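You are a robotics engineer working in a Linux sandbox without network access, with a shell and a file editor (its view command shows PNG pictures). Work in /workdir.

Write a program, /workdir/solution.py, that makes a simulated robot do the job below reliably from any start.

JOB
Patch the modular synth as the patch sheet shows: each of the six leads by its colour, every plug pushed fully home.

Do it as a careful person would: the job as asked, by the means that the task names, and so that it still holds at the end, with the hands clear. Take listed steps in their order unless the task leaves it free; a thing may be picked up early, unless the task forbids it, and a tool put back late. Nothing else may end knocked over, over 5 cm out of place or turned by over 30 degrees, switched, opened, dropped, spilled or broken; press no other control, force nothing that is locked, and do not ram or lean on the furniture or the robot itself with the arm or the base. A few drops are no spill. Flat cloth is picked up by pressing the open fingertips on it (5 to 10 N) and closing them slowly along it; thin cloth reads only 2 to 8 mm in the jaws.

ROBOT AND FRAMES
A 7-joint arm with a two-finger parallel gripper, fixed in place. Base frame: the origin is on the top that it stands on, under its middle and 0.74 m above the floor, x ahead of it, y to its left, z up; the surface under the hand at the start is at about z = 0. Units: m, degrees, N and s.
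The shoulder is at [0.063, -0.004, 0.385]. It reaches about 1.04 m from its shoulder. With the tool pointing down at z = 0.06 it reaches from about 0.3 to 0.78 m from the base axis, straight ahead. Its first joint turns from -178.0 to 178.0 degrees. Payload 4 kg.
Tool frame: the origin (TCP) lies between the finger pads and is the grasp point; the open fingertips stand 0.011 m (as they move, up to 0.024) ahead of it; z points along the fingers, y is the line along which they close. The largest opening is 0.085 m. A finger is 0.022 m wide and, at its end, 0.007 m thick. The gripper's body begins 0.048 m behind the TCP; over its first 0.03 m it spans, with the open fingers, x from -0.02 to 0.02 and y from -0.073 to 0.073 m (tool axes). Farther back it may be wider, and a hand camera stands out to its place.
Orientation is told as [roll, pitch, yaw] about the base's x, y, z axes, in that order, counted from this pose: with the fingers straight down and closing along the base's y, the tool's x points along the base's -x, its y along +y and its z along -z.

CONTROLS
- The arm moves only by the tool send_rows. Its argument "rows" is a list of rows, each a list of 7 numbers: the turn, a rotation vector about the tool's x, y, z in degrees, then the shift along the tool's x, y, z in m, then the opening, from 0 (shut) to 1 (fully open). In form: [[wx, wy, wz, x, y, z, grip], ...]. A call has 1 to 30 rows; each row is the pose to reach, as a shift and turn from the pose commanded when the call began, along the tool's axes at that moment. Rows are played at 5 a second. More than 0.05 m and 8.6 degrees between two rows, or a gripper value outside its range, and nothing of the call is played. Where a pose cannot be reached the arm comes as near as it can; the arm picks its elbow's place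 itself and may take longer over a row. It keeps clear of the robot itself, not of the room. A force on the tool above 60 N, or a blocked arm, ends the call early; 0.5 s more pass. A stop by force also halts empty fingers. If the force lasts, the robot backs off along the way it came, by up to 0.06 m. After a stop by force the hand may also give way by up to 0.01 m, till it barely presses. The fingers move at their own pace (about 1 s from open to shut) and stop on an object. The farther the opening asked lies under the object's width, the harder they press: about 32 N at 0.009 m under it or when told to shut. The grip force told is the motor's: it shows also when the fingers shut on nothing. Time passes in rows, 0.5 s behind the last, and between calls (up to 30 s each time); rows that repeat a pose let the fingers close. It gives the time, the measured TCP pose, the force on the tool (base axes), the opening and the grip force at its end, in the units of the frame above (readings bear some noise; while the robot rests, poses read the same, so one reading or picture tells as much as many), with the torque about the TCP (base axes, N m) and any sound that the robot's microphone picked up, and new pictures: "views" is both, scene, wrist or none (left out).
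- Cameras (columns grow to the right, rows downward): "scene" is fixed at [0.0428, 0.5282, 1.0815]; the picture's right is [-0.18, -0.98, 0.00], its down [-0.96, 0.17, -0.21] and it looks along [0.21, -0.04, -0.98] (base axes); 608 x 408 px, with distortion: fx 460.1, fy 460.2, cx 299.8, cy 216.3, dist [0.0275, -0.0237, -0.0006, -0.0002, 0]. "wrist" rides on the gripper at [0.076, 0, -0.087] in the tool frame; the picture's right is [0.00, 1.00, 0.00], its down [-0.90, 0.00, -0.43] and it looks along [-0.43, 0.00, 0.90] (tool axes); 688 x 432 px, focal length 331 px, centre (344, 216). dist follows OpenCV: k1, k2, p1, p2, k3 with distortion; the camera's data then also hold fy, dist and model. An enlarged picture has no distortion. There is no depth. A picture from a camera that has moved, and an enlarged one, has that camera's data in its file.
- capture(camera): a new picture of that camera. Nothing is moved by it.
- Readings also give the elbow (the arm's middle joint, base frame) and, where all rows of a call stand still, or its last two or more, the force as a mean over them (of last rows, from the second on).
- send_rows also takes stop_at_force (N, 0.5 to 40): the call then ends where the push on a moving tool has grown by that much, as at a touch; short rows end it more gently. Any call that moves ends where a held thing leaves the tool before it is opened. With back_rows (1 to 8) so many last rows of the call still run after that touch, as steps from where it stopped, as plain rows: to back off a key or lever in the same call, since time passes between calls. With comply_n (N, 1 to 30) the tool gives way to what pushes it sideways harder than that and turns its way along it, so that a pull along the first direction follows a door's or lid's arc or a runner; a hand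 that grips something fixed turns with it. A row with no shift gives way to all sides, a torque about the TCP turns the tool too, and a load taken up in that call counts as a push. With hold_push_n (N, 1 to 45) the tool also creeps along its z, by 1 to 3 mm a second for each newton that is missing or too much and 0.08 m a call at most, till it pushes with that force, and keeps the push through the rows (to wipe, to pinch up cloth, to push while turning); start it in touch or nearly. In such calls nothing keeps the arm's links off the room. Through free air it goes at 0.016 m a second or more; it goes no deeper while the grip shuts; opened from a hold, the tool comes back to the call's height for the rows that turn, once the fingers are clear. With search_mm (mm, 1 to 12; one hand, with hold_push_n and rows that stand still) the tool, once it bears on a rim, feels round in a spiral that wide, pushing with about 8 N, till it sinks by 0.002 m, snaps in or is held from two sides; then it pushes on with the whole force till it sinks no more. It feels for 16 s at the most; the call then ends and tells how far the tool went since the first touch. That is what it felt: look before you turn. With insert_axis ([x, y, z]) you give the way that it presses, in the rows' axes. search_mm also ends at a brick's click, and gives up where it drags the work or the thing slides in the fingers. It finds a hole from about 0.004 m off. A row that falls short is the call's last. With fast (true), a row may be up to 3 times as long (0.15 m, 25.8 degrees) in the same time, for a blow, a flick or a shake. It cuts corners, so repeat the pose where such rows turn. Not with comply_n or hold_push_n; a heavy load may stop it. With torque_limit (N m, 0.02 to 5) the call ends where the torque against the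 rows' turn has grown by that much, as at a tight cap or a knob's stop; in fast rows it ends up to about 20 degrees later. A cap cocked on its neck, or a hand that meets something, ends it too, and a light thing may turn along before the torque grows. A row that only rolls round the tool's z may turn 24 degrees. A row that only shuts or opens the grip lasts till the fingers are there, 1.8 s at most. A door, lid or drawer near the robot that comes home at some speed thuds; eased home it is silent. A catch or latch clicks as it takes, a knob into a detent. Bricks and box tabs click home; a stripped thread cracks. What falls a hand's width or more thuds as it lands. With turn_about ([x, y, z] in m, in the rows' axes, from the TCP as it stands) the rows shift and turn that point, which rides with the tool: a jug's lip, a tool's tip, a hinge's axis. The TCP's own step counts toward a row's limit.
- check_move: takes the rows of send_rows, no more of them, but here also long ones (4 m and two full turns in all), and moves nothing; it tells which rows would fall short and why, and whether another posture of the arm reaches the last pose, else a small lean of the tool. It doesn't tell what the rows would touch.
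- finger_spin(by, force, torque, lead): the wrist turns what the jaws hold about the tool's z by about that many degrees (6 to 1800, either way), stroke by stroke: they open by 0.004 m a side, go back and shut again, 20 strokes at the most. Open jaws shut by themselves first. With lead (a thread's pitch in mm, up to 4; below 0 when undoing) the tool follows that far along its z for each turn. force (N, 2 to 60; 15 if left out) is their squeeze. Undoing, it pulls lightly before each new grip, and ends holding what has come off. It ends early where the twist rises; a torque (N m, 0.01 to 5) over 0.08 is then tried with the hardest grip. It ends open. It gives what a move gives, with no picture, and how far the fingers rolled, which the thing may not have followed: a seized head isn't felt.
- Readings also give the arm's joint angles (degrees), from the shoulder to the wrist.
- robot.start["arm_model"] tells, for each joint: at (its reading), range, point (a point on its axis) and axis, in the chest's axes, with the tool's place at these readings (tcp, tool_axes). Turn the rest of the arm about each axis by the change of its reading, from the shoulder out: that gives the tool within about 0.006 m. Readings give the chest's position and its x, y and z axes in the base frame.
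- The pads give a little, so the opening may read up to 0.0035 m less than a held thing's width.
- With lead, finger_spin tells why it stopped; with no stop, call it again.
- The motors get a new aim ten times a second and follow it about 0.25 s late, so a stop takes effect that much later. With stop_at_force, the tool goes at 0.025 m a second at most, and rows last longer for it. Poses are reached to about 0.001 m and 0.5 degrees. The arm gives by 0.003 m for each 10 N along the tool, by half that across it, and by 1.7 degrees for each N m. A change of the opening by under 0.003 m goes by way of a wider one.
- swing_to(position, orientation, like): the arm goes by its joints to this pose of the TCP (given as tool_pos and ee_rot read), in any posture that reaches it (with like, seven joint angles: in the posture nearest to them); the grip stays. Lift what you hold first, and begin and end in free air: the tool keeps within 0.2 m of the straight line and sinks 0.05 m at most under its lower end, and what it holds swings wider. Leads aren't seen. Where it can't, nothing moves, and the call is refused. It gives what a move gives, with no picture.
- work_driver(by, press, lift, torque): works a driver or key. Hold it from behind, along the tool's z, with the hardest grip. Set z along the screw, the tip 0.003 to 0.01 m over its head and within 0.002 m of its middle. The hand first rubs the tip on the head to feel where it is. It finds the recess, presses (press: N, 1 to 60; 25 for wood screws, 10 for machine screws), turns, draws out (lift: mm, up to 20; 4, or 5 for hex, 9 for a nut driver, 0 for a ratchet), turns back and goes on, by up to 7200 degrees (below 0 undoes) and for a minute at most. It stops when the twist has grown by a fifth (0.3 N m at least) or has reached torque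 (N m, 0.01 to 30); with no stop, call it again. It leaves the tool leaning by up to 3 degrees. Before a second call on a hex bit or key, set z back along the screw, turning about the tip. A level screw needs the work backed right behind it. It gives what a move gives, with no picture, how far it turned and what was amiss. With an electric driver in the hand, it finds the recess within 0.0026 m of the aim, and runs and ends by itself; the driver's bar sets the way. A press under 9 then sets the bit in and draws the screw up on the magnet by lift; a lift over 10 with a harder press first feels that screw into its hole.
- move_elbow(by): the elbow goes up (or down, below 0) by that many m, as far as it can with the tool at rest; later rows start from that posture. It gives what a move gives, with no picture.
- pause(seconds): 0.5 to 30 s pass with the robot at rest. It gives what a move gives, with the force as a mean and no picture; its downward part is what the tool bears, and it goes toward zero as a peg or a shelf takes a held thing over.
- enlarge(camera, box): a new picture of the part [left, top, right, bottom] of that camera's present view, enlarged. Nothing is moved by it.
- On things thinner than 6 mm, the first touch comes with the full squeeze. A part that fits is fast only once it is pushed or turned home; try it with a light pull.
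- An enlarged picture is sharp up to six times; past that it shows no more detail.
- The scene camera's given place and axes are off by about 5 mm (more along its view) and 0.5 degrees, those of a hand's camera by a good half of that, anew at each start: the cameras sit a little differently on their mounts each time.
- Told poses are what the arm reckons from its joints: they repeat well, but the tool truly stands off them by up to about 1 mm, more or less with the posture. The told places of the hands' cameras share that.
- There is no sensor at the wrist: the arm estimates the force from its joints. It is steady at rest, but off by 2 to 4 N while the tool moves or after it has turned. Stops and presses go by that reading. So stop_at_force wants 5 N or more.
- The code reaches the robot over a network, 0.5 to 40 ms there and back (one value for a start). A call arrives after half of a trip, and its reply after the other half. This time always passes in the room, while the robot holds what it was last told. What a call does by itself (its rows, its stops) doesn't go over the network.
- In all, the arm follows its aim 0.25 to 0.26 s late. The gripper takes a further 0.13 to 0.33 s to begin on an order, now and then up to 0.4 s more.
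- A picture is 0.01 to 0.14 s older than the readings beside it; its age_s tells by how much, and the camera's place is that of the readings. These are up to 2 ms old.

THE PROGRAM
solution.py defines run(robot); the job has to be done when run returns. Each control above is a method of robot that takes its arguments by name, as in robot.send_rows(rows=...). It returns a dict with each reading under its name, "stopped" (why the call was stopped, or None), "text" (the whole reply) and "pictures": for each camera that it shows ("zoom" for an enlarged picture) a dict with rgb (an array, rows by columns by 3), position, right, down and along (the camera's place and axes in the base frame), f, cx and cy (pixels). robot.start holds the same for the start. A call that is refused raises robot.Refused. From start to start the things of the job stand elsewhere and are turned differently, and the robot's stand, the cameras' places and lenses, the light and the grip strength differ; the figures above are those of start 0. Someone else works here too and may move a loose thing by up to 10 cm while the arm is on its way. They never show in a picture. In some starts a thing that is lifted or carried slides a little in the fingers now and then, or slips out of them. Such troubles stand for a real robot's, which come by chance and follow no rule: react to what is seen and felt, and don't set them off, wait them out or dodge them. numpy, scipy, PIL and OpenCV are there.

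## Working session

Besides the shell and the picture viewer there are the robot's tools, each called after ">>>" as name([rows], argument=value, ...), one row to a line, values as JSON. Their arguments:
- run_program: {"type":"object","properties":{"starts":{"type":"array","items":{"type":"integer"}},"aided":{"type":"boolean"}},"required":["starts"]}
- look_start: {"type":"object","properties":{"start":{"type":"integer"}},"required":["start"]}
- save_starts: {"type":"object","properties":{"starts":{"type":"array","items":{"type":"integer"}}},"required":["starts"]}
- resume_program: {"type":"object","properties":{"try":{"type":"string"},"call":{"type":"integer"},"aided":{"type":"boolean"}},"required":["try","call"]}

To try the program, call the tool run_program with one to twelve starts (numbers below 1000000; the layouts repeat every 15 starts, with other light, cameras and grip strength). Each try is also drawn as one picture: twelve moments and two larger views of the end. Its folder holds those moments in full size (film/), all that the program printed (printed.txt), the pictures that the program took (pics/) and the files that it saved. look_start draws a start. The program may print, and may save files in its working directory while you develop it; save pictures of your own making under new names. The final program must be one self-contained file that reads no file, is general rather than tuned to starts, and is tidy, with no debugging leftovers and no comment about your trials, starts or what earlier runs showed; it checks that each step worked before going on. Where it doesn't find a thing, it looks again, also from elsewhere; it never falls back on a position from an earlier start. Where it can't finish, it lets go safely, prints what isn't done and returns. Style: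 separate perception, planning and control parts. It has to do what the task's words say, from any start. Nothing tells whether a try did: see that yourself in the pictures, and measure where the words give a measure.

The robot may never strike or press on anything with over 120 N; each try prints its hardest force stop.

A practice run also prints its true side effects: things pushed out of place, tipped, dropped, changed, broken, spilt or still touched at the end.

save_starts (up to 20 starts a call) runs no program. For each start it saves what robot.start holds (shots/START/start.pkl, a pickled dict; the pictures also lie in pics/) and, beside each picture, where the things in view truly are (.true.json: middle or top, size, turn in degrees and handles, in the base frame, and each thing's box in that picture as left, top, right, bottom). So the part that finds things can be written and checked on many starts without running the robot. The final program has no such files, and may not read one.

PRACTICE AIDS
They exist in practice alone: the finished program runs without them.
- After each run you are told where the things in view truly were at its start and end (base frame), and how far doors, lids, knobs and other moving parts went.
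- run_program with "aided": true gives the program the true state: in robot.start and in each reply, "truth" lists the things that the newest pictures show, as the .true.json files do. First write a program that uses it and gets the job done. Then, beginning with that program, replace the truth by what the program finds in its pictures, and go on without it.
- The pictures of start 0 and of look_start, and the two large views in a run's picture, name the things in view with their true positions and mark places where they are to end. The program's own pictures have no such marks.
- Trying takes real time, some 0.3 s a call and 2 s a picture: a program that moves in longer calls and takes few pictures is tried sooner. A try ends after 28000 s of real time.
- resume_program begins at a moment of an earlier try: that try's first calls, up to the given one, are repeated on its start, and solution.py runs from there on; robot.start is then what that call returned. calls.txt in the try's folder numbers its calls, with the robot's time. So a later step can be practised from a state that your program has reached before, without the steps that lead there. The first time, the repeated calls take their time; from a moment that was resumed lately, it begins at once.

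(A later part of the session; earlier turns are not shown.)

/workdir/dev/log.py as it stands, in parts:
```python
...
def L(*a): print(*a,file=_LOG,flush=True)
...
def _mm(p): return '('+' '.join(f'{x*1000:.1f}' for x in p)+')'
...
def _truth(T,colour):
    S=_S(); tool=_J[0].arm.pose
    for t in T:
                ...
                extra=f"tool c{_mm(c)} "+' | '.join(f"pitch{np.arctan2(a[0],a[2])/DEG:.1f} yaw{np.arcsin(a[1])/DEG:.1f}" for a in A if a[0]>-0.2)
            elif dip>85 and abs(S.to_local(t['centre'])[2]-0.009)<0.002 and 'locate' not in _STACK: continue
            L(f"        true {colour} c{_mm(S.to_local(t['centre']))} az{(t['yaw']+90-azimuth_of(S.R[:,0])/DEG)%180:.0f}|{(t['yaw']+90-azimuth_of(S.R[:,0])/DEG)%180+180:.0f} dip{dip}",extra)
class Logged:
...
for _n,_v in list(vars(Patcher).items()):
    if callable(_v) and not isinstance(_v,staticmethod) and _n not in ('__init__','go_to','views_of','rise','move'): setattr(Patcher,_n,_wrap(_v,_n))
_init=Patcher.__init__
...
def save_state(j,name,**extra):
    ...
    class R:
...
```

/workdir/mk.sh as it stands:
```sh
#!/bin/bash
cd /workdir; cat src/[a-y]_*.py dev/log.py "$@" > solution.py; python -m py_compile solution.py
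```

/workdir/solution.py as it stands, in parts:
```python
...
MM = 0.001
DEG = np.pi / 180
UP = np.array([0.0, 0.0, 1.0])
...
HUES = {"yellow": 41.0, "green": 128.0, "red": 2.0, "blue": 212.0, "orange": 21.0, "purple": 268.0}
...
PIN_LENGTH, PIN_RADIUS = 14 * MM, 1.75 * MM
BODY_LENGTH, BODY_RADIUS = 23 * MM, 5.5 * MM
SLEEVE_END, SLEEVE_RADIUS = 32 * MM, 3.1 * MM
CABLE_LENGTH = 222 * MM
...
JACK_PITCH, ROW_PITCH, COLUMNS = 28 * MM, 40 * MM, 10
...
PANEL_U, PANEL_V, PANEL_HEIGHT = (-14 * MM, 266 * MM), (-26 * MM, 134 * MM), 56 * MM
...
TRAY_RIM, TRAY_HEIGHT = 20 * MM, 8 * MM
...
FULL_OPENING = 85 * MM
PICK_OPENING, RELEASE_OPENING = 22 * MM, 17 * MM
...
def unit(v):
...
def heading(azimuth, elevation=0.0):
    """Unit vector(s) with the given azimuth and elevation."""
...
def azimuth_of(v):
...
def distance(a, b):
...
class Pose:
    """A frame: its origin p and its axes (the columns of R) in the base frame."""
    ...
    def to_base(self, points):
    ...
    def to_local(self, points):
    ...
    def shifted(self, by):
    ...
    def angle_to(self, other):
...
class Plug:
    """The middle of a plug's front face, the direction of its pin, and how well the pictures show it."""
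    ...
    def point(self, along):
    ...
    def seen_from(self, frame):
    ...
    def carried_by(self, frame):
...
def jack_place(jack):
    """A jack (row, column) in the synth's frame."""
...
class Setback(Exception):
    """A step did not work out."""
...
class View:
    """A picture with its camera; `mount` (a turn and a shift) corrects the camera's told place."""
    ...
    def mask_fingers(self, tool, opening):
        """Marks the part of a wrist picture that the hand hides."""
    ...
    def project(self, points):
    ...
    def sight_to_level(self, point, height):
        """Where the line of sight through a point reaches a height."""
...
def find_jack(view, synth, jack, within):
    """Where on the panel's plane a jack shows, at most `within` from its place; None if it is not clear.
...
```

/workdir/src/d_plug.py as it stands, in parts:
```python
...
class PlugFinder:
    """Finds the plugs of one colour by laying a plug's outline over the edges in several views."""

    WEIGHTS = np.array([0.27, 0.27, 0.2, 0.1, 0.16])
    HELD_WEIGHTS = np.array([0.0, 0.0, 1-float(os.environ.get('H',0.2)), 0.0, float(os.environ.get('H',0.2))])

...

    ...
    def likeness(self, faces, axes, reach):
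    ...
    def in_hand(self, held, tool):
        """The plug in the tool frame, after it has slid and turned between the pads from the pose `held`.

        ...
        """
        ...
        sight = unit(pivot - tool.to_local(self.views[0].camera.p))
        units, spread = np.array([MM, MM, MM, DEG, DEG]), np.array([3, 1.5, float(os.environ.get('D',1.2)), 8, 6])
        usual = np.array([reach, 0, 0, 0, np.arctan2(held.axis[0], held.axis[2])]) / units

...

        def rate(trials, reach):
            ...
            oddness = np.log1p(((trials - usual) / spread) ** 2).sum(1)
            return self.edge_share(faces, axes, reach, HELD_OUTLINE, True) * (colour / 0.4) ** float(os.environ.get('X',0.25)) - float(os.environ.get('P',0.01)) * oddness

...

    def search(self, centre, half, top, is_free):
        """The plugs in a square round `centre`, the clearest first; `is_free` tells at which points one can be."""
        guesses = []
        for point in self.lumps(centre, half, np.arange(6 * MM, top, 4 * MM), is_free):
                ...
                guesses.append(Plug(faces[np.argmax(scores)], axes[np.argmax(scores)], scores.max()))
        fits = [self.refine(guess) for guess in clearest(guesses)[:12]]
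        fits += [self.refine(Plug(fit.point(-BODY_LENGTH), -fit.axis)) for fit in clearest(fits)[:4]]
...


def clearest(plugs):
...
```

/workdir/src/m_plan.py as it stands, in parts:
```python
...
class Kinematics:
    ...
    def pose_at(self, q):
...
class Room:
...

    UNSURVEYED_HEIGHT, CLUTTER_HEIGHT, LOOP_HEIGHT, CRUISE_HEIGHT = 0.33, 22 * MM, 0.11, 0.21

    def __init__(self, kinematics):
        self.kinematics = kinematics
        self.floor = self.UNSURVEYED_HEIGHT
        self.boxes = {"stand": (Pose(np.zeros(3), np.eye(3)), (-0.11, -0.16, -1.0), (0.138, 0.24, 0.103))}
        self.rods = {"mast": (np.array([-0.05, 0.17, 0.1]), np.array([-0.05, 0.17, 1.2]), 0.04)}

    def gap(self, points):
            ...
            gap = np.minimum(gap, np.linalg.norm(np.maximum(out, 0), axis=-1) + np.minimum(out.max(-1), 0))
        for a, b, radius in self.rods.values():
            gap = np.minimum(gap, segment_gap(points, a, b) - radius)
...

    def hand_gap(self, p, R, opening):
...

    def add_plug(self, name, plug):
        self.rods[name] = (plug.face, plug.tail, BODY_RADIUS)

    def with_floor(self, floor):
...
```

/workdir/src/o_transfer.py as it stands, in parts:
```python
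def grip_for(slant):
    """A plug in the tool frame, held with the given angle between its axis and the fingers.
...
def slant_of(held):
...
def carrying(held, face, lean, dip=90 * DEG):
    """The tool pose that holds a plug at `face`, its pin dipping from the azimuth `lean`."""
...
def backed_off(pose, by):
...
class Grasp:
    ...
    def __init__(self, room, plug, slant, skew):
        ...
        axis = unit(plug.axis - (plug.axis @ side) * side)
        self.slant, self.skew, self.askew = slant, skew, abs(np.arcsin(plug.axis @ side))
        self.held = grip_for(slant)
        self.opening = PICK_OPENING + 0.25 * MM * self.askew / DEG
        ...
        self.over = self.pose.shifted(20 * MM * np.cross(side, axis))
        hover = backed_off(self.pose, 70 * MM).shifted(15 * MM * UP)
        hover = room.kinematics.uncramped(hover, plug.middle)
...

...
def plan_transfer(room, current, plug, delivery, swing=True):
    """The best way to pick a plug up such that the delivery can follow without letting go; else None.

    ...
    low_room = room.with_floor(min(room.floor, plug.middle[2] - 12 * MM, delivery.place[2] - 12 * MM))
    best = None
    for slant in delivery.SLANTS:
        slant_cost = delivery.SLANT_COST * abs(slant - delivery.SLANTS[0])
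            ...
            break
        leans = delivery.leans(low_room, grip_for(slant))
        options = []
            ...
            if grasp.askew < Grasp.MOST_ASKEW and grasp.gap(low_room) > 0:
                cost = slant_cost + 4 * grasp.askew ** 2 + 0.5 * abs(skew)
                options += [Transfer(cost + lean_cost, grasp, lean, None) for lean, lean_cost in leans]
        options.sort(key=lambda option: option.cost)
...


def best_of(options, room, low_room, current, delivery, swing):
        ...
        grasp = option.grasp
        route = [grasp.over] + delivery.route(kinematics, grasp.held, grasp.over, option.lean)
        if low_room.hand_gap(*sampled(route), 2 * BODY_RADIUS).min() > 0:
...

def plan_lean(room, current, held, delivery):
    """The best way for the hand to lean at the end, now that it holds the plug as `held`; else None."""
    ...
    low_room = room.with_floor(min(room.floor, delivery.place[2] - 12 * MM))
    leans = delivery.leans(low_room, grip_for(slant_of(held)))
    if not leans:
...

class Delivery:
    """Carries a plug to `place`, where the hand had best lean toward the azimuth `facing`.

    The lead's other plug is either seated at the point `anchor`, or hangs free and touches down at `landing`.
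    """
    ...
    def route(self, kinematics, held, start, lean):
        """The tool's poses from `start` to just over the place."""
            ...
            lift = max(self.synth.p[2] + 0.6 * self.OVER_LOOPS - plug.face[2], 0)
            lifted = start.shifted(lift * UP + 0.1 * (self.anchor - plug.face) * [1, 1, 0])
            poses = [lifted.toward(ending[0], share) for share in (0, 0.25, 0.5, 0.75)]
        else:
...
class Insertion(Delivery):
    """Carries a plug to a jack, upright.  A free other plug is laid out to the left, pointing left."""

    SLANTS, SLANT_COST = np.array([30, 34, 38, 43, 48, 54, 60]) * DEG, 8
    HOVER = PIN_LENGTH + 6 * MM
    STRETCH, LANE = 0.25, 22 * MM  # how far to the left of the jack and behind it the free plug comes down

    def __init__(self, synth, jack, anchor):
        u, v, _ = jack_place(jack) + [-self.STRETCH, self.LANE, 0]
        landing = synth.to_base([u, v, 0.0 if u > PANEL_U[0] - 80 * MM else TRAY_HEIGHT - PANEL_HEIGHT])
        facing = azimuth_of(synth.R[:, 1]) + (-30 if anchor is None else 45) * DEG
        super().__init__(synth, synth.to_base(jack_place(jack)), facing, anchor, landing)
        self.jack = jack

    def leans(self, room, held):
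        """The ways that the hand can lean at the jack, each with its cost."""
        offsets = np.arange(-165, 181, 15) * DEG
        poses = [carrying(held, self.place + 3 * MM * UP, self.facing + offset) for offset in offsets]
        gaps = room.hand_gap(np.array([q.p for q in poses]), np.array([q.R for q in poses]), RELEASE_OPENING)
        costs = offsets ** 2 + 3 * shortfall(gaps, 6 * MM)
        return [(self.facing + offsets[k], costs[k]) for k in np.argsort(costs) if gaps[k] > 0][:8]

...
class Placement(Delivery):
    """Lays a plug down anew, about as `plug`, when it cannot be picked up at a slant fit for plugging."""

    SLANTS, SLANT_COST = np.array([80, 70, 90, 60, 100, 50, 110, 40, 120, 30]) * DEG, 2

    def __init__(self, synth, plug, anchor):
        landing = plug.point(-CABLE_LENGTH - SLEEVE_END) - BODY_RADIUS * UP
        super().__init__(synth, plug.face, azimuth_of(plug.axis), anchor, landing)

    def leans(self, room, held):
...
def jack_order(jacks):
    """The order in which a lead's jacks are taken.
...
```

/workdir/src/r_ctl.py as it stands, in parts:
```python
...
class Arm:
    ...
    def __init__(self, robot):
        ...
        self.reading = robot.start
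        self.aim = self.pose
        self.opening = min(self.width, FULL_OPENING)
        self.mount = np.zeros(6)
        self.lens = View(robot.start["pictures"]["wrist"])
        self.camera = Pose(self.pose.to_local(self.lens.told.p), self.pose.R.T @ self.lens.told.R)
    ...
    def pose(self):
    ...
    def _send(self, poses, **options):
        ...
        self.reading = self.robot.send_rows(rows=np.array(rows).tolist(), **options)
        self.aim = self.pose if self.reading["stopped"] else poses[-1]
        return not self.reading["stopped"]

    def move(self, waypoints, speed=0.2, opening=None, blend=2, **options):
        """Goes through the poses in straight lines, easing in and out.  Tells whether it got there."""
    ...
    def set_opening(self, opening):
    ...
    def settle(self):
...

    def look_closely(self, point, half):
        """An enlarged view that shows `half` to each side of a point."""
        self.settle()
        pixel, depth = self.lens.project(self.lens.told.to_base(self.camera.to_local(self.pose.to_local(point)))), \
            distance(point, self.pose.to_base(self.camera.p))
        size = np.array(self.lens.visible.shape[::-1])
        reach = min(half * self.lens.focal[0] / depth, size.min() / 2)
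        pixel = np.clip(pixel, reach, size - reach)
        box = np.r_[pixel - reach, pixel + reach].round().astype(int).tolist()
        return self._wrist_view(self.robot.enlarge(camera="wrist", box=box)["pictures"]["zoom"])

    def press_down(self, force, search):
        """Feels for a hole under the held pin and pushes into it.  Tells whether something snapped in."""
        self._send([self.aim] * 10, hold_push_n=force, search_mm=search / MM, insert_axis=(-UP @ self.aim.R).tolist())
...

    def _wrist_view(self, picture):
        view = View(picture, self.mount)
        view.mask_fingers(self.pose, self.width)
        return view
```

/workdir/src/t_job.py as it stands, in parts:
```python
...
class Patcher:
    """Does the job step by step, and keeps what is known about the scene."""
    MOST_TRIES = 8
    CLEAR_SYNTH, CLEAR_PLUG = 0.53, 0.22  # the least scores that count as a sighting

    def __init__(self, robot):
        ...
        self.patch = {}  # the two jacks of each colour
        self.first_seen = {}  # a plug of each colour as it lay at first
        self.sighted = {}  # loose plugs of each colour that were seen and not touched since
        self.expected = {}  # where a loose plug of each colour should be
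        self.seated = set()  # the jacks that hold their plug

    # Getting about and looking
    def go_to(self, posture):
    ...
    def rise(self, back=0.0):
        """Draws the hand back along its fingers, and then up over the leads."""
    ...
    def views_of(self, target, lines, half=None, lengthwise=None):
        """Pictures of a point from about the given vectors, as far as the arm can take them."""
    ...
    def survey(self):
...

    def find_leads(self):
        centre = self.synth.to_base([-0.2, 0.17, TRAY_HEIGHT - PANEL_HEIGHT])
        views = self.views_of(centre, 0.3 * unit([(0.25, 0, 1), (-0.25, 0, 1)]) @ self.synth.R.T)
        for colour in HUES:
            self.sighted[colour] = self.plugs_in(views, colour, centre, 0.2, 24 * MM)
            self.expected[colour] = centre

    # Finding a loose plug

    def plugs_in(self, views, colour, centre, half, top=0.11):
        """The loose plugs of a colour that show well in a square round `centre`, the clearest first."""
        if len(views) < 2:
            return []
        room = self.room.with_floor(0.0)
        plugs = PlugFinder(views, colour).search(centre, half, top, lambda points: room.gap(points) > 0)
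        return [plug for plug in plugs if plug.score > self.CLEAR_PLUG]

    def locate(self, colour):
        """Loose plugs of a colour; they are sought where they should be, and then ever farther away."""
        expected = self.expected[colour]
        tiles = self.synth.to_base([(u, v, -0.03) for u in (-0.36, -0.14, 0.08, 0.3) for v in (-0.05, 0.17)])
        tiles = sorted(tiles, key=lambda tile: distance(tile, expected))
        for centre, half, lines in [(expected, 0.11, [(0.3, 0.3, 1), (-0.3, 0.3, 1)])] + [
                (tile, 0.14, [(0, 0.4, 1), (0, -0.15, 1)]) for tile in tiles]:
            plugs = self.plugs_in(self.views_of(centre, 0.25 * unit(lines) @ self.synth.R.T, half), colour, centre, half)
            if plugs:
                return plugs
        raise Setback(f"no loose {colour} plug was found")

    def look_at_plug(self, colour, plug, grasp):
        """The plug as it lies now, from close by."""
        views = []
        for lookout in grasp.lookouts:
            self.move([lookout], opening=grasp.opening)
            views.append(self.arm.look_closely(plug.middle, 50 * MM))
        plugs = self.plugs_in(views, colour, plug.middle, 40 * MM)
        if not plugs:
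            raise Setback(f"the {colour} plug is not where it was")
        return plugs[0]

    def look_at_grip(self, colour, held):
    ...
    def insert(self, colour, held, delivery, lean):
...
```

View /workdir/tmp/m.png

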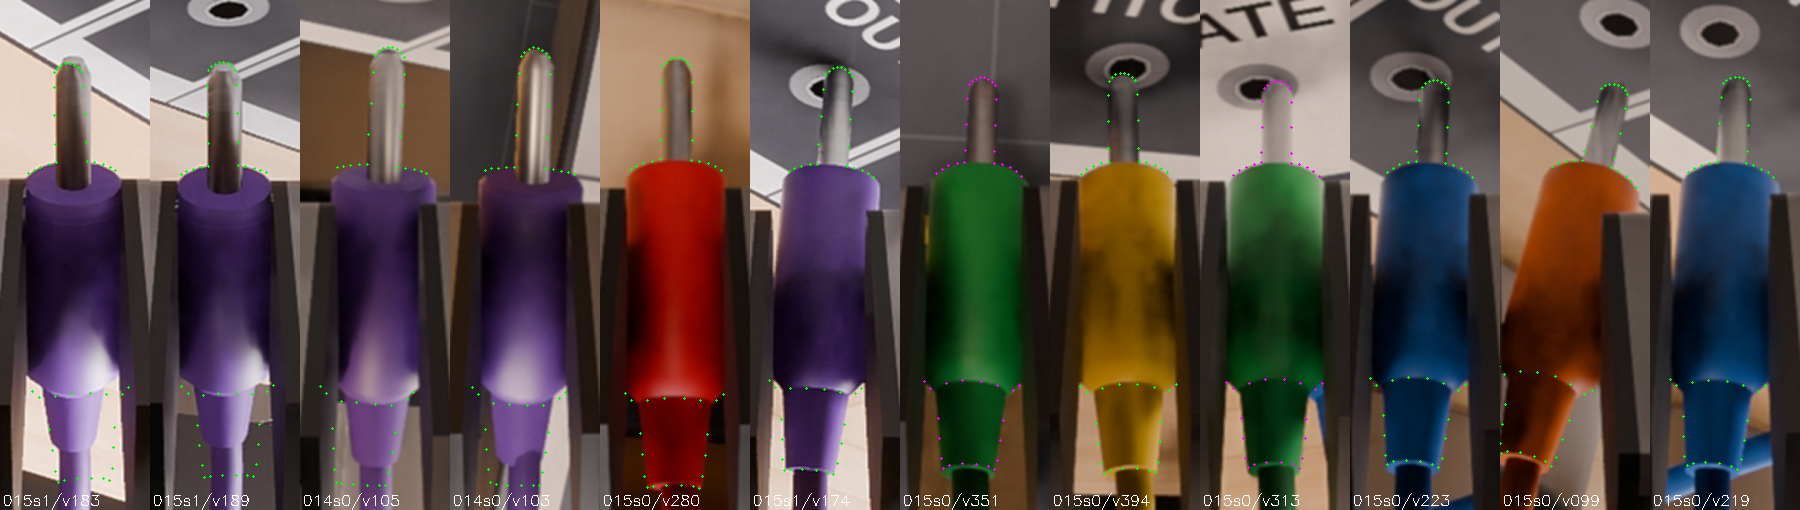

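```bash
cd /workdir && python - <<'E'
p='/workdir/src/d_plug.py'; s=open(p).read()
s=s.replace("float(os.environ.get('D',1.2))","0.8").replace("float(os.environ.get('X',0.25))","0.25").replace("float(os.environ.get('P',0.01))","0.01").replace("1-float(os.environ.get('H',0.2))","0.7").replace("float(os.environ.get('H',0.2))","0.3")
open(p,'w').write(s)
E
grep -h "look_at_plug" runs/015_start*/log.txt | cut -c1-120; grep -m2 "stopped in row" runs/015_start0/log.txt | cut -c1-600; grep -A14 "SAVED blue" runs/015_start0/log.txt | cut -c1-170; sed -n '/#176 /,/#200 /p' runs/015_start0/log.txt | grep -v true | cut -c1-150
```

```text
    look_at_plug orange -> Plug[c(-243.0 171.0 -41.7) az83 dip0 s0.46] 0.8s
    look_at_plug orange -> Plug[c(48.7 53.6 4.1) az129 dip-0 s0.51] 0.8s
    look_at_plug orange -> Plug[c(45.6 49.4 3.9) az135 dip-0 s0.52] 0.8s
    look_at_plug purple -> Plug[c(-283.0 175.2 -41.9) az83 dip0 s0.38] 0.7s
    look_at_plug purple -> Plug[c(44.4 12.1 6.6) az171 dip11 s0.45] 0.7s
    look_at_plug blue -> Plug[c(-203.4 165.8 -41.4) az84 dip1 s0.44] 0.9s
    look_at_plug blue -> Plug[c(-4.1 21.8 5.0) az157 dip-0 s0.44] 0.8s
    look_at_plug red -> Plug[c(-163.5 161.4 -41.0) az83 dip1 s0.45] 0.8s
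    look_at_plug red -> Plug[c(-44.1 0.7 -21.4) az184 dip37 s0.52] 0.9s
    look_at_plug green -> Plug[c(-123.8 156.6 -41.4) az83 dip-2 s0.42] 0.9s
    look_at_plug green -> Plug[c(-82.3 21.7 -34.1) az176 dip32 s0.47] 0.7s
    look_at_plug yellow -> Plug[c(-84.1 152.1 -40.9) az84 dip1 s0.47] 0.7s
    look_at_plug yellow -> Plug[c(-178.6 -30.1 -41.4) az167 dip3 s0.51] 0.8s
    look_at_plug orange -> Plug[c(-293.5 159.1 -41.0) az92 dip-0 s0.43] 0.8s
    look_at_plug orange -> Plug[c(16.8 24.7 4.0) az164 dip-1 s0.44] 0.8s
    look_at_plug purple -> Plug[c(-333.8 156.6 -40.8) az92 dip-1 s0.37] 0.7s
    look_at_plug purple -> Plug[c(71.2 43.5 15.1) az129 dip21 s0.22] 0.7s
    look_at_plug purple -> Plug[c(65.4 46.1 7.9) az134 dip17 s0.38] 0.6s
    look_at_plug purple -> Plug[c(60.6 35.4 5.4) az141 dip12 s0.41] 0.8s
      #45 send_rows10 t=79.8 p=(231.5 54.5 28.9) F=[2.1, -0.6, 1.3] w=0.0106 q=[-34, 66, -51, 112, -145, -52, 114] the tool went since the first touch: [0.0012, 0.0006, -0.0062] heard: snap stopped in row 10: it sank and bears again, or is held from two sides; the commanded pose is now the measured one
      #102 send_rows10 t=176.7 p=(185.1 12.0 34.5) F=[0.0, 1.1, 1.5] w=0.011 q=[42, 50, 20, 115, -17, 49, 36] the tool went since the first touch: [0.0015, 0.0008, -0.0072] heard: snap stopped in row 10: it sank and bears again, or is held from two sides; the commanded pose is now the measured one
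SAVED blue call 167
   plan_transfer -> Transfer[c1.7 slant30 skew0 lean105 [  80   61  -11   76   74   77 -136]] 0.4s
      #168 swing_to t=296.0 p=(-245.1 87.3 153.2) F=[-1.9, 1.3, 0.5] w=0.0167 q=[82, 61, -9, 77, 72, 76, -136]
      #169 send_rows6 t=297.7 p=(-245.4 87.8 24.6) F=[-3.0, 0.7, 0.6] w=0.0217 q=[83, 75, -8, 72, 76, 72, -145]
      #170 pause t=298.8 p=(-245.3 88.2 24.8) F=[-3.2, 1.1, 0.7] w=0.0217 q=[82, 75, -8, 72, 76, 72, -145]
      #171 enlarge
        true blue c(-233.7 -98.1 -42.8) az83|263 dip0 
        true blue c(-202.3 166.1 -42.8) az83|263 dip0 
      #172 send_rows4 t=300.1 p=(-175.6 79.9 24.4) F=[-2.5, 1.7, 1.7] w=0.0217 q=[83, 70, -6, 89, 79, 68, -157]
      #173 pause t=301.1 p=(-175.6 79.9 24.4) F=[-2.2, 1.6, 1.9] w=0.0217 q=[83, 70, -6, 88, 79, 68, -157]
      #174 enlarge
        true blue c(-233.7 -98.1 -42.8) az83|263 dip0 
        true blue c(-202.3 166.1 -42.8) az83|263 dip0 
     plugs_in blue -> [Plug[c(-203.4 165.8 -41.4) az84 dip1 s0.44]] 0.8s
    look_at_plug blue -> Plug[c(-203.4 165.8 -41.4) az84 dip1 s0.44] 0.9s
      #176 send_rows7 t=305.8 p=(-205.4 144.0 -25.4) F=[0.3, -0.3, -1.4] w=0.0217 q=[78, 78, -4, 77, 83, 64, -152]
      #177 send_rows1 t=307.1 p=(-205.4 144.1 -25.3) F=[0.3, -0.3, -0.9] w=0.0106 q=[78, 78, -4, 77, 83, 64, -152]
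      #178 send_rows4 t=308.4 p=(-205.4 143.7 -5.1) F=[-1.1, -2.0, 0.8] w=0.0106 q=[77, 75, -5, 79, 82, 64, -151]
      #179 pause t=309.4 p=(-205.3 143.7 -5.5) F=[-1.2, -2.2, 0.8] w=0.0106 q=[77, 75, -5, 79, 82, 64, -151]
      #180 enlarge
    look_at_grip blue -> [Held[c(-2.3 -1.1 26.8) pitch31.3 yaw1.0 s0.38], View] 0.5s
    plan_lean -> 105.0000 0.1s
   pick blue -> [Held[c(-2.3 -1.1 26.8) pitch31.3 yaw1.0 s0.38], 0.2557] 1.6s
      #181 send_rows20 t=314.5 p=(-81.0 76.5 312.5) F=[0.4, -2.8, 0.1] w=0.0106 q=[31, 28, -38, 83, 22, 74, -95]
      #182 send_rows19 t=318.9 p=(193.4 55.4 50.7) F=[0.7, -4.4, -1.3] w=0.0106 q=[-8, 59, -41, 106, 31, 62, -36]
      #183 pause t=319.9 p=(193.2 55.5 50.7) F=[0.9, -4.4, -0.9] w=0.0106 q=[-8, 59, -41, 106, 31, 62, -36]
      #184 enlarge
     look_at_grip blue -> [Held[c(-3.2 -0.6 25.9) pitch29.2 yaw0.5 s0.39], View] 0.4s
      #185 send_rows3 t=321.4 p=(192.6 55.7 46.7) F=[1.3, -3.5, -0.9] w=0.0106 q=[-7, 58, -41, 107, 32, 60, -37]
      #186 send_rows8 t=323.6 p=(192.1 55.6 42.4) F=[0.0, 1.7, 0.5] w=0.0106 q=[-7, 58, -40, 107, 32, 59, -37] stopped in row 8: the force on the tool
      #187 pause t=324.6 p=(192.3 55.6 42.5) F=[0.0, 2.6, 0.6] w=0.0106 q=[-7, 58, -40, 107, 32, 59, -37]
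      #188 enlarge
     look_at_grip blue -> [Held[c(-3.3 -0.6 25.9) pitch28.4 yaw-0.4 s0.33], View] 0.5s
   miss (0.9 1.3 0.0) ball (-1.0 -0.1 0.3) mouth (-2.4 0.7 0.0)
      #189 send_rows3 t=326.2 p=(193.3 55.5 47.4) F=[-0.2, 0.0, 0.2] w=0.0106 q=[-7, 58, -41, 107, 32, 60, -37]
      #190 send_rows3 t=327.4 p=(190.5 53.1 47.1) F=[0.2, -0.6, 0.2] w=0.0106 q=[-6, 57, -40, 108, 32, 58, -39]
      #191 send_rows8 t=329.5 p=(190.1 53.9 40.1) F=[3.3, -0.3, 2.4] w=0.0106 q=[-5, 58, -40, 108, 32, 58, -39]
    enter blue -> Held[c(-3.3 -0.6 25.9) pitch28.4 yaw-0.4 s0.33] 1.0s
      #192 send_rows10 t=344.5 p=(190.1 54.5 30.9) F=[0.7, 2.7, -2.5] w=0.0106 q=[-4, 59, -37, 107, 31, 57, -37] the tool went since the first touch: 
      #193 send_rows1 t=345.6 p=(190.1 54.4 30.8) F=[0.0, 2.6, -2.3] w=0.0167 q=[-4, 59, -37, 107, 31, 57, -37]
      #194 send_rows8 t=347.7 p=(182.9 80.9 153.1) F=[-0.6, 3.2, 1.1] w=0.0167 q=[-8, 47, -44, 100, 22, 75, -32]
   insert blue -> 0.0008 1.0s
  move_plug blue [1, 7] -> None 3.1s
      #195 swing_to t=350.0 p=(50.3 69.4 215.4) F=[0.3, 2.3, 0.9] w=0.0167 q=[-4, 24, -46, 114, 5, 44, -61]
      #196 pause t=351.1 p=(50.6 69.4 215.1) F=[0.2, 2.6, 0.9] w=0.0167 q=[-4, 24, -46, 114, 5, 44, -61]
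      #197 enlarge
      #198 swing_to t=353.7 p=(-19.2 79.9 217.1) F=[-0.5, 2.6, -1.5] w=0.0167 q=[28, 37, -34, 87, 19, 74, -25]
      #199 pause t=354.7 p=(-19.0 79.9 217.4) F=[-0.4, 2.5, -1.7] w=0.0167 q=[28, 37, -34, 87, 19, 73, -25]
      #200 enlarge
```

```bash
cd /workdir && cp -r src tmp/src_v15 && python - <<'E'
def sub(p,*pairs):
    p='/workdir/src/'+p; s=open(p).read()
    for a,b in pairs:
        assert s.count(a)==1,(p,a,s.count(a))
        s=s.replace(a,b)
    open(p,'w').write(s)
sub('d_plug.py',
('''    def search(self, centre, half, top, is_free):
        """The plugs in a square round `centre`, the clearest first; `is_free` tells at which points one can be."""
''','''    def at_jack(self, mouth):
        """The upright plug that fits best in a jack, however far it stands out."""
        play = np.arange(-1.5, 1.6, 0.75) * MM
        faces = mouth + np.array(list(itertools.product(play, play, np.arange(-2 * MM, PIN_LENGTH, 0.5 * MM))))
        scores = self.likeness(faces, np.tile(-UP, (len(faces), 1)), 0.4 * MM)
        return Plug(faces[np.argmax(scores)], -UP, float(scores.max()))

    def search(self, centre, half, top, is_free, hints):
        """The plugs in a square round `centre`, the clearest first.

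        `is_free` tells at which points a plug can be, and `hints` are poses that are worth a try.
        """
'''),
("for guess in clearest(guesses)[:12]]","for guess in clearest(guesses)[:12] + hints]"))
sub('m_plan.py',
('''    def add_plug(self, name, plug):
        self.rods[name] = (plug.face, plug.tail, BODY_RADIUS)
''','''    def set_plugs(self, plugs):
        self.rods = [self.MAST] + [(plug.face, plug.tail, BODY_RADIUS) for plug in plugs]
'''),
('''        self.rods = {"mast": (np.array([-0.05, 0.17, 0.1]), np.array([-0.05, 0.17, 1.2]), 0.04)}
''','''        self.rods = [self.MAST]
'''),
('''        self.boxes = {"stand": (Pose(np.zeros(3), np.eye(3)), (-0.11, -0.16, -1.0), (0.138, 0.24, 0.103))}
''','''        self.boxes = {"stand": self.STAND}
'''),
('''0.33, 22 * MM, 0.11, 0.21
''','''0.33, 22 * MM, 0.11, 0.21
    STAND = (Pose(np.zeros(3), np.eye(3)), (-0.11, -0.16, -1.0), (0.138, 0.24, 0.103))
    MAST = (np.array([-0.05, 0.17, 0.1]), np.array([-0.05, 0.17, 1.2]), 0.04)
'''),
("in self.rods.values():","in self.rods:"))
sub('o_transfer.py',
('''        self.slant, self.skew, self.askew = slant, skew, abs(np.arcsin(plug.axis @ side))
''','''        self.slant, self.skew, self.askew = slant, skew, abs(np.arcsin(plug.axis @ side))
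'''),
('''        hover = backed_off(self.pose, 70''','''        self.under = self.pose.shifted(-4 * MM * np.cross(side, axis))
        self.lifted = self.pose.shifted(20 * MM * UP)
        hover = backed_off(self.pose, 70'''),
('''                cost = slant_cost + 4 * grasp.askew ** 2 + 0.5 * abs(skew)
''','''                cost = slant_cost + 4 * grasp.askew ** 2 + 0.5 * abs(skew) * np.hypot(*plug.axis[:2])
                cost += 0 if swing else grasp.pose.angle_to(tool) ** 2
'''),
('''    best = None
    for slant''','''    tool, best = room.kinematics.pose_at(current), None
    for slant'''),
("route = [grasp.over] + delivery.route(kinematics, grasp.held, grasp.over, option.lean)","route = [grasp.lifted] + delivery.route(kinematics, grasp.held, grasp.lifted, option.lean)"),
('''np.array([30, 34, 38, 43, 48, 54, 60]) * DEG, 8
    HOVER = PIN_LENGTH + 6 * MM
    STRETCH, LANE = 0.25, 22 * MM  # how far to the left of the jack and behind it the free plug comes down

    def __init__(self, synth, jack, anchor):
        u, v, _ = jack_place(jack) + [-self.STRETCH, self.LANE, 0]
        landing = synth.to_base([u, v, 0.0 if u > PANEL_U[0] - 80 * MM else TRAY_HEIGHT - PANEL_HEIGHT])
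        facing = azimuth_of(synth.R[:, 1]) + (-30 if anchor is None else 45) * DEG
        super().__init__(synth, synth.to_base(jack_place(jack)), facing, anchor, landing)
        self.jack = jack

    def leans(self, room, held):
        """The ways that the hand can lean at the jack, each with its cost."""
        offsets = np.arange(-165, 181, 15) * DEG
        poses = [carrying(held, self.place + 3 * MM * UP, self.facing + offset) for offset in offsets]
        gaps = room.hand_gap(np.array([q.p for q in poses]), np.array([q.R for q in poses]), RELEASE_OPENING)
''','''np.array([30, 34, 38, 43]) * DEG, 8
    HOVER = PIN_LENGTH + 6 * MM
    STRETCH, LANE = 0.25, 22 * MM  # how far to the left of the jack and behind it the free plug comes down

    def __init__(self, synth, jack, anchor):
        landing = synth.to_base(ground_under(jack_place(jack) + [-self.STRETCH, self.LANE, 0]))
        facing = azimuth_of(synth.R[:, 1]) + (-30 if anchor is None else 45) * DEG
        super().__init__(synth, synth.to_base(jack_place(jack)), facing, anchor, landing)
        self.jack = jack

    def gaps(self, room, held, leans):
        """The room that the hand has at the jack for each lean."""
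        poses = [carrying(grip_for(slant_of(held)), self.place + 3 * MM * UP, lean) for lean in leans]
        return room.hand_gap(np.array([q.p for q in poses]), np.array([q.R for q in poses]), RELEASE_OPENING)

    def leans(self, room, held):
        """The ways that the hand can lean at the jack, each with its cost."""
        offsets = np.arange(-165, 181, 15) * DEG
        gaps = self.gaps(room, held, self.facing + offsets)
'''),
("leans = delivery.leans(low_room, grip_for(slant_of(held)))","leans = delivery.leans(low_room, held)"),
("leans = delivery.leans(low_room, grip_for(slant))","leans = delivery.leans(low_room, grip_for(slant))[:8]"),
("for k in np.argsort(costs) if gaps[k] > 0][:8]","for k in np.argsort(costs) if gaps[k] > 0]"),
('''is either seated at the point `anchor`, or''','''is either seated in the jack `anchor`, or'''),
('''            lifted = start.shifted(lift * UP + 0.1 * (self.anchor - plug.face) * [1, 1, 0])
''','''            slack = 0.1 * (self.synth.to_base(jack_place(self.anchor)) - plug.face) * [1, 1, 0]
            lifted = start.shifted(lift * UP + slack)
'''),
('''class Delivery:
''','''def ground_under(point):
    """Where a plug that is let down at a point of the synth's frame comes to rest: on or at the panel, or beside it."""
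    return np.r_[point[:2], 0.0 if point[0] > PANEL_U[0] - 80 * MM else TRAY_HEIGHT - PANEL_HEIGHT]


class Delivery:
'''),
('''    """Lays a plug down anew, about as `plug`, when it cannot be picked up at a slant fit for plugging."""
''','''    """Lays a plug down anew, when it cannot be picked up at a slant fit for plugging.

    The plug of an anchored lead is laid out to the left, and that of a loose lead as the plug `resting`.
    """
'''),
('''    def __init__(self, synth, plug, anchor):
        landing = plug.point(-CABLE_LENGTH - SLEEVE_END) - BODY_RADIUS * UP
        super().__init__(synth, plug.face, azimuth_of(plug.axis), anchor, landing)
''','''    STRETCH = 0.205

    def __init__(self, synth, resting, anchor):
        if anchor is not None:
            face = ground_under([jack_place(anchor)[0] - self.STRETCH, ROW_PITCH / 2]) + BODY_RADIUS * UP
            resting = Plug(face, heading(195 * DEG)).carried_by(synth)
        landing = resting.point(-CABLE_LENGTH - SLEEVE_END) - BODY_RADIUS * UP
        super().__init__(synth, resting.face, azimuth_of(resting.axis), anchor, landing)
'''),
('''120, 30]) * DEG, 2

    STRETCH''','''120, 30]) * DEG, 2
    STRETCH'''))
sub('r_ctl.py',
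('''        self.mount = np.zeros(6)
''','''        self.snaps = 0  # how often something was heard to snap in
        self.mount = np.zeros(6)
'''),
('''        self.aim = self.pose if self.reading["stopped"] else poses[-1]
''','''        self.aim = self.pose if self.reading["stopped"] else poses[-1]
        self.snaps += "snap" in self.reading["text"].partition("heard:")[2].partition("\\n")[0]
'''),
('''pushes into it.  Tells whether something snapped in."""''','''pushes into it."""'''),
('''        self.aim = self.pose
        return "snap" in self.reading["text"].partition("heard:")[2].partition("\\n")[0]
''','''        self.aim = self.pose
'''))
s=open('/workdir/src/t_job.py').read()
head=s[:s.index("    def find_leads(self):")]
head=head.replace('''    CLEAR_SYNTH, CLEAR_PLUG = 0.53, 0.22  # the least scores that count as a sighting
''','''    CLEAR_SYNTH, CLEAR_PLUG, CLEAR_GRIP = 0.53, 0.22, 0.21  # the least scores that count as a sighting
''').replace('''        self.first_seen = {}  # a plug of each colour as it lay at first
''','''        self.resting = {}  # how a plug of each colour may be laid back
''').replace('''        self.seated = set()  # the jacks that hold their plug
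''','''        self.fumbled = []  # where picks of the present lead have failed
        self.seated = set()  # the jacks that hold their plug
        self.levels = []  # the panel's height as pins have felt it
''')
tail='''    def find_leads(self):
        """Notes the plugs that lie to the left of the synth."""
        centre, back = self.synth.to_base([-0.2, 0.17, TRAY_HEIGHT - PANEL_HEIGHT + BODY_RADIUS]), self.synth.R[:, 1]
        views = self.views_of(centre, 0.3 * unit([(0.25, 0, 1), (-0.25, 0, 1)]) @ self.synth.R.T)
        for colour in HUES:
            self.sighted[colour] = self.plugs_in(views, colour, centre, 0.2, top=24 * MM)
            self.resting[colour] = next((plug for plug in self.sighted[colour] if plug.axis @ back > 0.8), Plug(centre, back))
            self.expected[colour] = centre

    # Finding plugs

    def plug_in(self, jack):
        return Plug(self.synth.to_base(jack_place(jack)), -UP)

    def plugs_in(self, views, colour, centre, half, top=0.11, hints=()):
        """The loose plugs of a colour that show well in a square round `centre`, the clearest first."""
        if len(views) < 2:
            return []
        room = self.room.with_floor(0.0)
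        plugs = PlugFinder(views, colour).search(centre, half, top, lambda points: room.gap(points) > 0, list(hints))
        return [plug for plug in plugs if plug.score > self.CLEAR_PLUG]

    def fumbles_at(self, plug):
        return sum(distance(place, plug.middle) < 15 * MM for place in self.fumbled)

    def sightings(self, colour, anchor):
        """Yields lists of a lead's loose plugs: as last seen, where they should be, and then ever farther away."""
        yield self.sighted.pop(colour, [])
        expected, hints = self.expected[colour], [self.plug_in(jack) for jack in self.patch[colour]]
        tiles = self.synth.to_base([(u, v, -0.03) for u in (-0.36, -0.14, 0.08, 0.3) for v in (-0.05, 0.19)])
        tiles = sorted(tiles, key=lambda tile: distance(tile, expected))[:None if anchor is None else 1]
        for centre, half, lines in [(expected, 0.13, [(0.3, 0.3, 1), (-0.3, 0.3, 1)])] + [
                (tile, 0.14, [(0, 0.4, 1), (0, -0.15, 1)]) for tile in tiles]:
            views = self.views_of(centre, 0.25 * unit(lines) @ self.synth.R.T, half)
            yield self.plugs_in(views, colour, centre, half, hints=hints)

    def look_at_plug(self, colour, plug, grasp):
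        """The plug as it lies now, from close by."""
        views = []
        for lookout in grasp.lookouts:
            self.move([lookout], opening=grasp.opening)
            views.append(self.arm.look_closely(plug.middle, 50 * MM))
        plugs = self.plugs_in(views, colour, plug.middle, 40 * MM, hints=[plug])
        if not plugs:
            raise Setback(f"the {colour} plug is not where it was")
        return plugs[0]

    def holds_plug(self):
        return self.arm.opening == 0 and 9 * MM < self.arm.width < 12.5 * MM

    def look_at_grip(self, colour, held):
        """The plug in the tool frame as the jaws now hold it, and the view that shows it."""
        arm = self.arm
        if self.holds_plug():
            view = arm.look_closely(arm.pose.to_base(held.middle), 35 * MM, mask=False)
            held = PlugFinder([view], colour).in_hand(held, arm.pose)
            if held.score > self.CLEAR_GRIP:
                return held, view
        raise Setback(f"the jaws do not hold the {colour} plug well")

    def inspect(self, jacks):
        """Looks whether the plugs of neighbouring jacks are still home, and notes those that plainly are not."""
        centre = np.mean([self.plug_in(jack).middle for jack in jacks], axis=0)
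        lines = 0.24 * unit([(0.45, 0.9, 1), (-0.2, 1, 1), (-0.8, 0.6, 1)]) @ self.synth.R.T
        views = self.views_of(centre, lines, 90 * MM)
        for colour, jack in [(colour, jack) for colour in HUES for jack in self.patch[colour] if jack in jacks]:
            mouth = self.plug_in(jack).face
            plug = PlugFinder(views, colour).at_jack(mouth) if views else self.plug_in(jack)
            empty = [find_jack(view, self.synth, jack, 4 * MM) is not None for view in views]
            L('   inspect', colour, jack, _mm((plug.face - mouth) @ self.synth.R), round(plug.score, 2), empty)
            if plug.score > self.CLEAR_PLUG and plug.face[2] > mouth[2] + 2.5 * MM:
                self.seated.discard(jack)
                self.sighted[colour] = [plug]
            elif plug.score < self.CLEAR_PLUG and any(empty):
                self.seated.discard(jack)
                self.expected[colour] = mouth

    # Handling a plug

    def pick(self, colour, plug, plan, delivery):
        """Grips the plug and lifts it a little.  Returns it in the tool frame."""
        arm = self.arm
        self.expected[colour] = plug.middle
        self.fumbled.append(plug.middle)
        if not self.go_to(plan.posture):
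            raise Setback(f"the arm found no way to the {colour} plug")
        plug = self.look_at_plug(colour, plug, plan.grasp)
        plan = plan_transfer(self.room, arm.posture, plug, delivery, swing=False)
        if plan is None:
            self.sighted[colour] = [plug]
            raise Setback(f"the {colour} plug needs another posture")
        grasp = plan.grasp
        self.move([grasp.over], speed=0.12, opening=grasp.opening)
        touched = not arm.move([grasp.under], speed=0.016, stop_at_force=7)
        L('   depth', touched, _mm(arm.pose.p - grasp.pose.p))
        # A plug that lies flat rests on what the fingertips touch, and that tells its height best.
        on_ground = touched and abs(plug.axis[2]) < 0.12 and distance(arm.pose.p, grasp.pose.p) < 3 * MM
        held = grasp.held if on_ground else grasp.held.carried_by(grasp.pose).seen_from(arm.pose)
        arm.set_opening(0.0)
        self.move([grasp.lifted], speed=0.08)
        held, _ = self.look_at_grip(colour, held)
        self.fumbled.pop()
        return held

    def carry(self, colour, held, delivery):
        """Takes the held plug to just over its place.  Returns the hand's lean there; None if it cannot go there."""
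        lean = plan_lean(self.room, self.arm.posture, held, delivery)
        if lean is not None:
            arrived = self.arm.move(delivery.route(self.kinematics, held, self.arm.aim, lean), speed=0.14, blend=4)
            self.expected[colour] = self.synth.to_base(ground_under(self.synth.to_local(self.arm.pose.p)))
            if not arrived or not self.holds_plug():
                raise Setback(f"the {colour} plug did not arrive ({self.arm.reading['stopped']})")
        return lean

    def enter(self, colour, held, insertion, lean):
        """Sets the pin into the jack.  Where it lands beside the hole, a picture tells how far off.

        Tells whether the pin is in.
        """
        arm, place = self.arm, insertion.place
        held, hovering = self.look_at_grip(colour, held)
        mouth = find_jack(hovering, self.synth, insertion.jack, 6 * MM)
        level = np.median(self.levels or place[2])
        for attempt in range(self.MOST_TRIES):
            if insertion.gaps(self.room, held, [lean])[0] < -2 * MM:
                break
            target = hovering.sight_to_level(place if mouth is None else mouth, level)
            target += max(attempt - 2, 0) ** 0.5 * MM * heading(2.4 * attempt)
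            over = carrying(held, target + (PIN_LENGTH + 3 * MM) * UP, lean).shifted(arm.aim.p - arm.pose.p)
            self.move([over], speed=0.05)
            arm.move([over.shifted(-9.5 * MM * UP)], speed=0.008, stop_at_force=9)
            tip = arm.pose.to_base(held.point(PIN_LENGTH))
            L('   probe target', _mm((target - place) @ self.synth.R), 'tip', _mm((tip - place) @ self.synth.R), mouth is not None)
            if self.holds_plug() and tip[2] < level - 3.5 * MM:
                return True
            held, view = self.look_at_grip(colour, held)
            level = arm.pose.to_base(held.point(PIN_LENGTH))[2]
            L('   level', _mm((arm.pose.to_base(held.point(PIN_LENGTH)) - place) @ self.synth.R))
            self.levels.append(level)
            self.move([arm.aim.shifted(5 * MM * UP)], speed=0.05)
        return False

    def push_home(self, colour):
        """Pushes the entered plug till it snaps in; if it does not, it is gripped higher up and pushed harder."""
        arm = self.arm
        for force in (15, 22, 28):
            arm.press_down(force, 2 * MM)
            arm.set_opening(RELEASE_OPENING)
            if arm.snaps:
                return
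            self.move([arm.aim.shifted(3 * MM * UP)])
            arm.set_opening(0.0)
            if not self.holds_plug():
                break
        raise Setback(f"the {colour} plug did not go home")

    def let_go(self):
        """Sets down what the jaws hold, opens them and lifts the hand clear."""
        arm = self.arm
        if arm.opening == 0 and arm.width > 2 * MM:
            gap = self.room.with_floor(TRAY_HEIGHT).hand_gap(arm.pose.p[None], arm.pose.R[None], RELEASE_OPENING)[0]
            arm.move([arm.aim.shifted(-max(gap, 0) * UP)], speed=0.025, stop_at_force=8)
        arm.set_opening(max(RELEASE_OPENING, arm.opening, min(arm.width + 6 * MM, FULL_OPENING)))
        self.rise(30 * MM)

    def move_plug(self, colour, plugs, jack, anchor, source=None):
        """Takes one of the plugs to the jack, or else lays it down where that can be done next.

        `anchor` is the jack that holds the lead's other plug, and `source` the one that holds this plug, if any.
        Tells whether a plug was within reach.
        """
        self.room.set_plugs(map(self.plug_in, self.seated - {source}))
        insertion, placement = Insertion(self.synth, jack, anchor), Placement(self.synth, self.resting[colour], anchor)
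        plugs = [plug for plug in plugs if self.fumbles_at(plug) < 2][:2 if anchor is None else 1]
        for delivery in insertion, placement:
            plans = [(plug, plan_transfer(self.room, self.arm.posture, plug, delivery)) for plug in plugs]
            plans = [(plug, plan) for plug, plan in plans if plan]
            if plans:
                break
        else:
            return False
        held = self.pick(colour, *min(plans, key=lambda pair: pair[1].cost), delivery)
        self.seated.discard(source)
        self.arm.snaps = 0
        lean = self.carry(colour, held, insertion) if delivery is insertion else None
        if lean is not None and self.enter(colour, held, insertion, lean):
            self.push_home(colour)
            self.seated.add(jack)
            self.expected[colour] = insertion.landing + 60 * MM * self.synth.R[:, 0]
            self.rise(55 * MM)
        else:
            self.carry(colour, held, placement)
            self.let_go()
        return True

    # The leads

    def advance(self, colour):
        """Takes a lead one step on.  If its second plug is out of reach, the first is pulled out to lay it out anew."""
        first, second = jack_order(self.patch[colour])
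        anchor = next((jack for jack in (first, second) if jack in self.seated), None)
        self.room.set_plugs(map(self.plug_in, self.seated))
        for plugs in self.sightings(colour, anchor):
            if self.move_plug(colour, plugs, second if anchor == first else first, anchor):
                return
        self.fumbled.clear()
        if anchor is not None:
            self.inspect([anchor])
            if anchor not in self.seated or self.move_plug(colour, [self.plug_in(anchor)], first, None, anchor):
                return
        raise Setback(f"no {colour} plug was found within reach")

    def is_patched(self, colour):
        return colour in self.patch and self.seated.issuperset(self.patch[colour])

    def patch_lead(self, colour):
        self.fumbled.clear()
        for _ in range(self.MOST_TRIES):
            if self.is_patched(colour):
                return
            try:
                self.advance(colour)
            except Setback as setback:
                print(f"Trying again: {setback}.")
                self.let_go()

    def inspect_all(self):
        for half in (0, 1):
            jacks = [jack for jack in self.seated if 2 * jack[1] // COLUMNS == half]
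            if jacks:
                self.inspect(jacks)

    def patch_all(self):
        """Patches the leads from right to left, and looks the work over."""
        self.survey()
        for _ in range(3):
            for colour in lead_order(self.patch):
                self.patch_lead(colour)
            self.inspect_all()
            if all(map(self.is_patched, HUES)):
                return


def run(robot):
    patcher = Patcher(robot)
    try:
        patcher.patch_all()
    except (Setback, robot.Refused) as trouble:
        print(f"Stopped: {trouble}.")
        patcher.let_go()
    missing = [colour for colour in HUES if not patcher.is_patched(colour)]
    print(f"Not patched: {', '.join(missing)}." if missing else "All six leads are patched.")
'''
open('/workdir/src/t_job.py','w').write(head+tail)
open('/workdir/src/o_transfer.py','a').write('''def lead_order(patch):
    """The colours from right to left, so that the panel is clear where each lead is laid out."""
    return sorted(patch, key=lambda colour: sorted(jack[1] for jack in patch[colour]), reverse=True)


''')
sub('r_ctl.py',
('''    def look_closely(self, point, half):
        """An enlarged view that shows `half` to each side of a point."""
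        self.settle()
        pixel, depth = self.lens.project(self.lens.told.to_base(self.camera.to_local(self.pose.to_local(point)))), \\
            distance(point, self.pose.to_base(self.camera.p))
        size = np.array(self.lens.visible.shape[::-1])
        reach = min(half * self.lens.focal[0] / depth, size.min() / 2)
        pixel = np.clip(pixel, reach, size - reach)
''','''    def look_closely(self, point, half, mask=True):
        """An enlarged view that shows `half` to each side of a point; `mask` marks what the hand hides."""
        self.settle()
        sight = self.camera.to_local(self.pose.to_local(point))
        size = np.array(self.lens.visible.shape[::-1])
        reach = min(half * self.lens.focal[0] / np.linalg.norm(sight), size.min() / 2)
        pixel = np.clip(self.lens.project(self.lens.told.to_base(sight)), reach, size - reach)
'''),
('''box=box)["pictures"]["zoom"])''','''box=box)["pictures"]["zoom"], mask)'''),
('''    def _wrist_view(self, picture):
        view = View(picture, self.mount)
        view.mask_fingers(self.pose, self.width)
''','''    def _wrist_view(self, picture, mask=True):
        view = View(picture, self.mount)
        if mask:
            view.mask_fingers(self.pose, self.width)
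'''))
E
cat > dev/sub.py <<'E'
def sub(p,*pairs):
    p='/workdir/'+(p if '/' in p else 'src/'+p); s=open(p).read()
    for a,b in pairs:
        assert s.count(a)==1,(p,a,s.count(a))
        s=s.replace(a,b)
    open(p,'w').write(s)
E
python - <<'E'
import sys; sys.path.insert(0,'/workdir/dev')
from sub import sub
sub('dev/log.py',("('__init__','go_to','views_of','rise','move')","('__init__','go_to','views_of','rise','move','plug_in','fumbles_at','sightings','holds_plug','is_patched')"),
("and 'locate' not in _STACK: continue","and 'inspect' not in _STACK: continue"))
E
cat > dev/full.py <<'E'
_adv=Patcher.advance
def _a(s,colour):
    save_state(s,f'{s.robot.n:03d}',colour=colour); return _adv(s,colour)
Patcher.advance=_a
E
cat > lg.sh <<'E'
#!/bin/bash
# condensed log: drops plain motion lines
for r in "$@"; do echo "=== $r"; grep -vE '^ +#[0-9]+ (send_rows|swing_to|pause).*\]$|^ +#[0-9]+ (enlarge|capture)$|^ +(pick|move_plug|patch_lead|look_at_plug|find_sheet|find_synth|measure_synth|read_sheet|find_leads|survey|enter|carry|push_home|advance|inspect|inspect_all|let_go) .*-> |changed by as much as was asked' /workdir/runs/$r/log.txt | ( [ -n "$T" ] && cat || grep -v '^ *true' ) | uniq | sed -E 's/ F=\[[^]]*\]//; s/ q=\[[^]]*\]//; s/the tool went since the first touch//; s/^ +/ /; s/ [0-9.]+s$//; s/stopped in row 10: it sank.*//; s/, View\]//; s/; the commanded pose.*//' | cut -c1-${W:-150}; done
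E
./mk.sh dev/full.py && python -m pyflakes solution.py 2>&1 | head
```

```text
python3.13: No module named pyflakes
```

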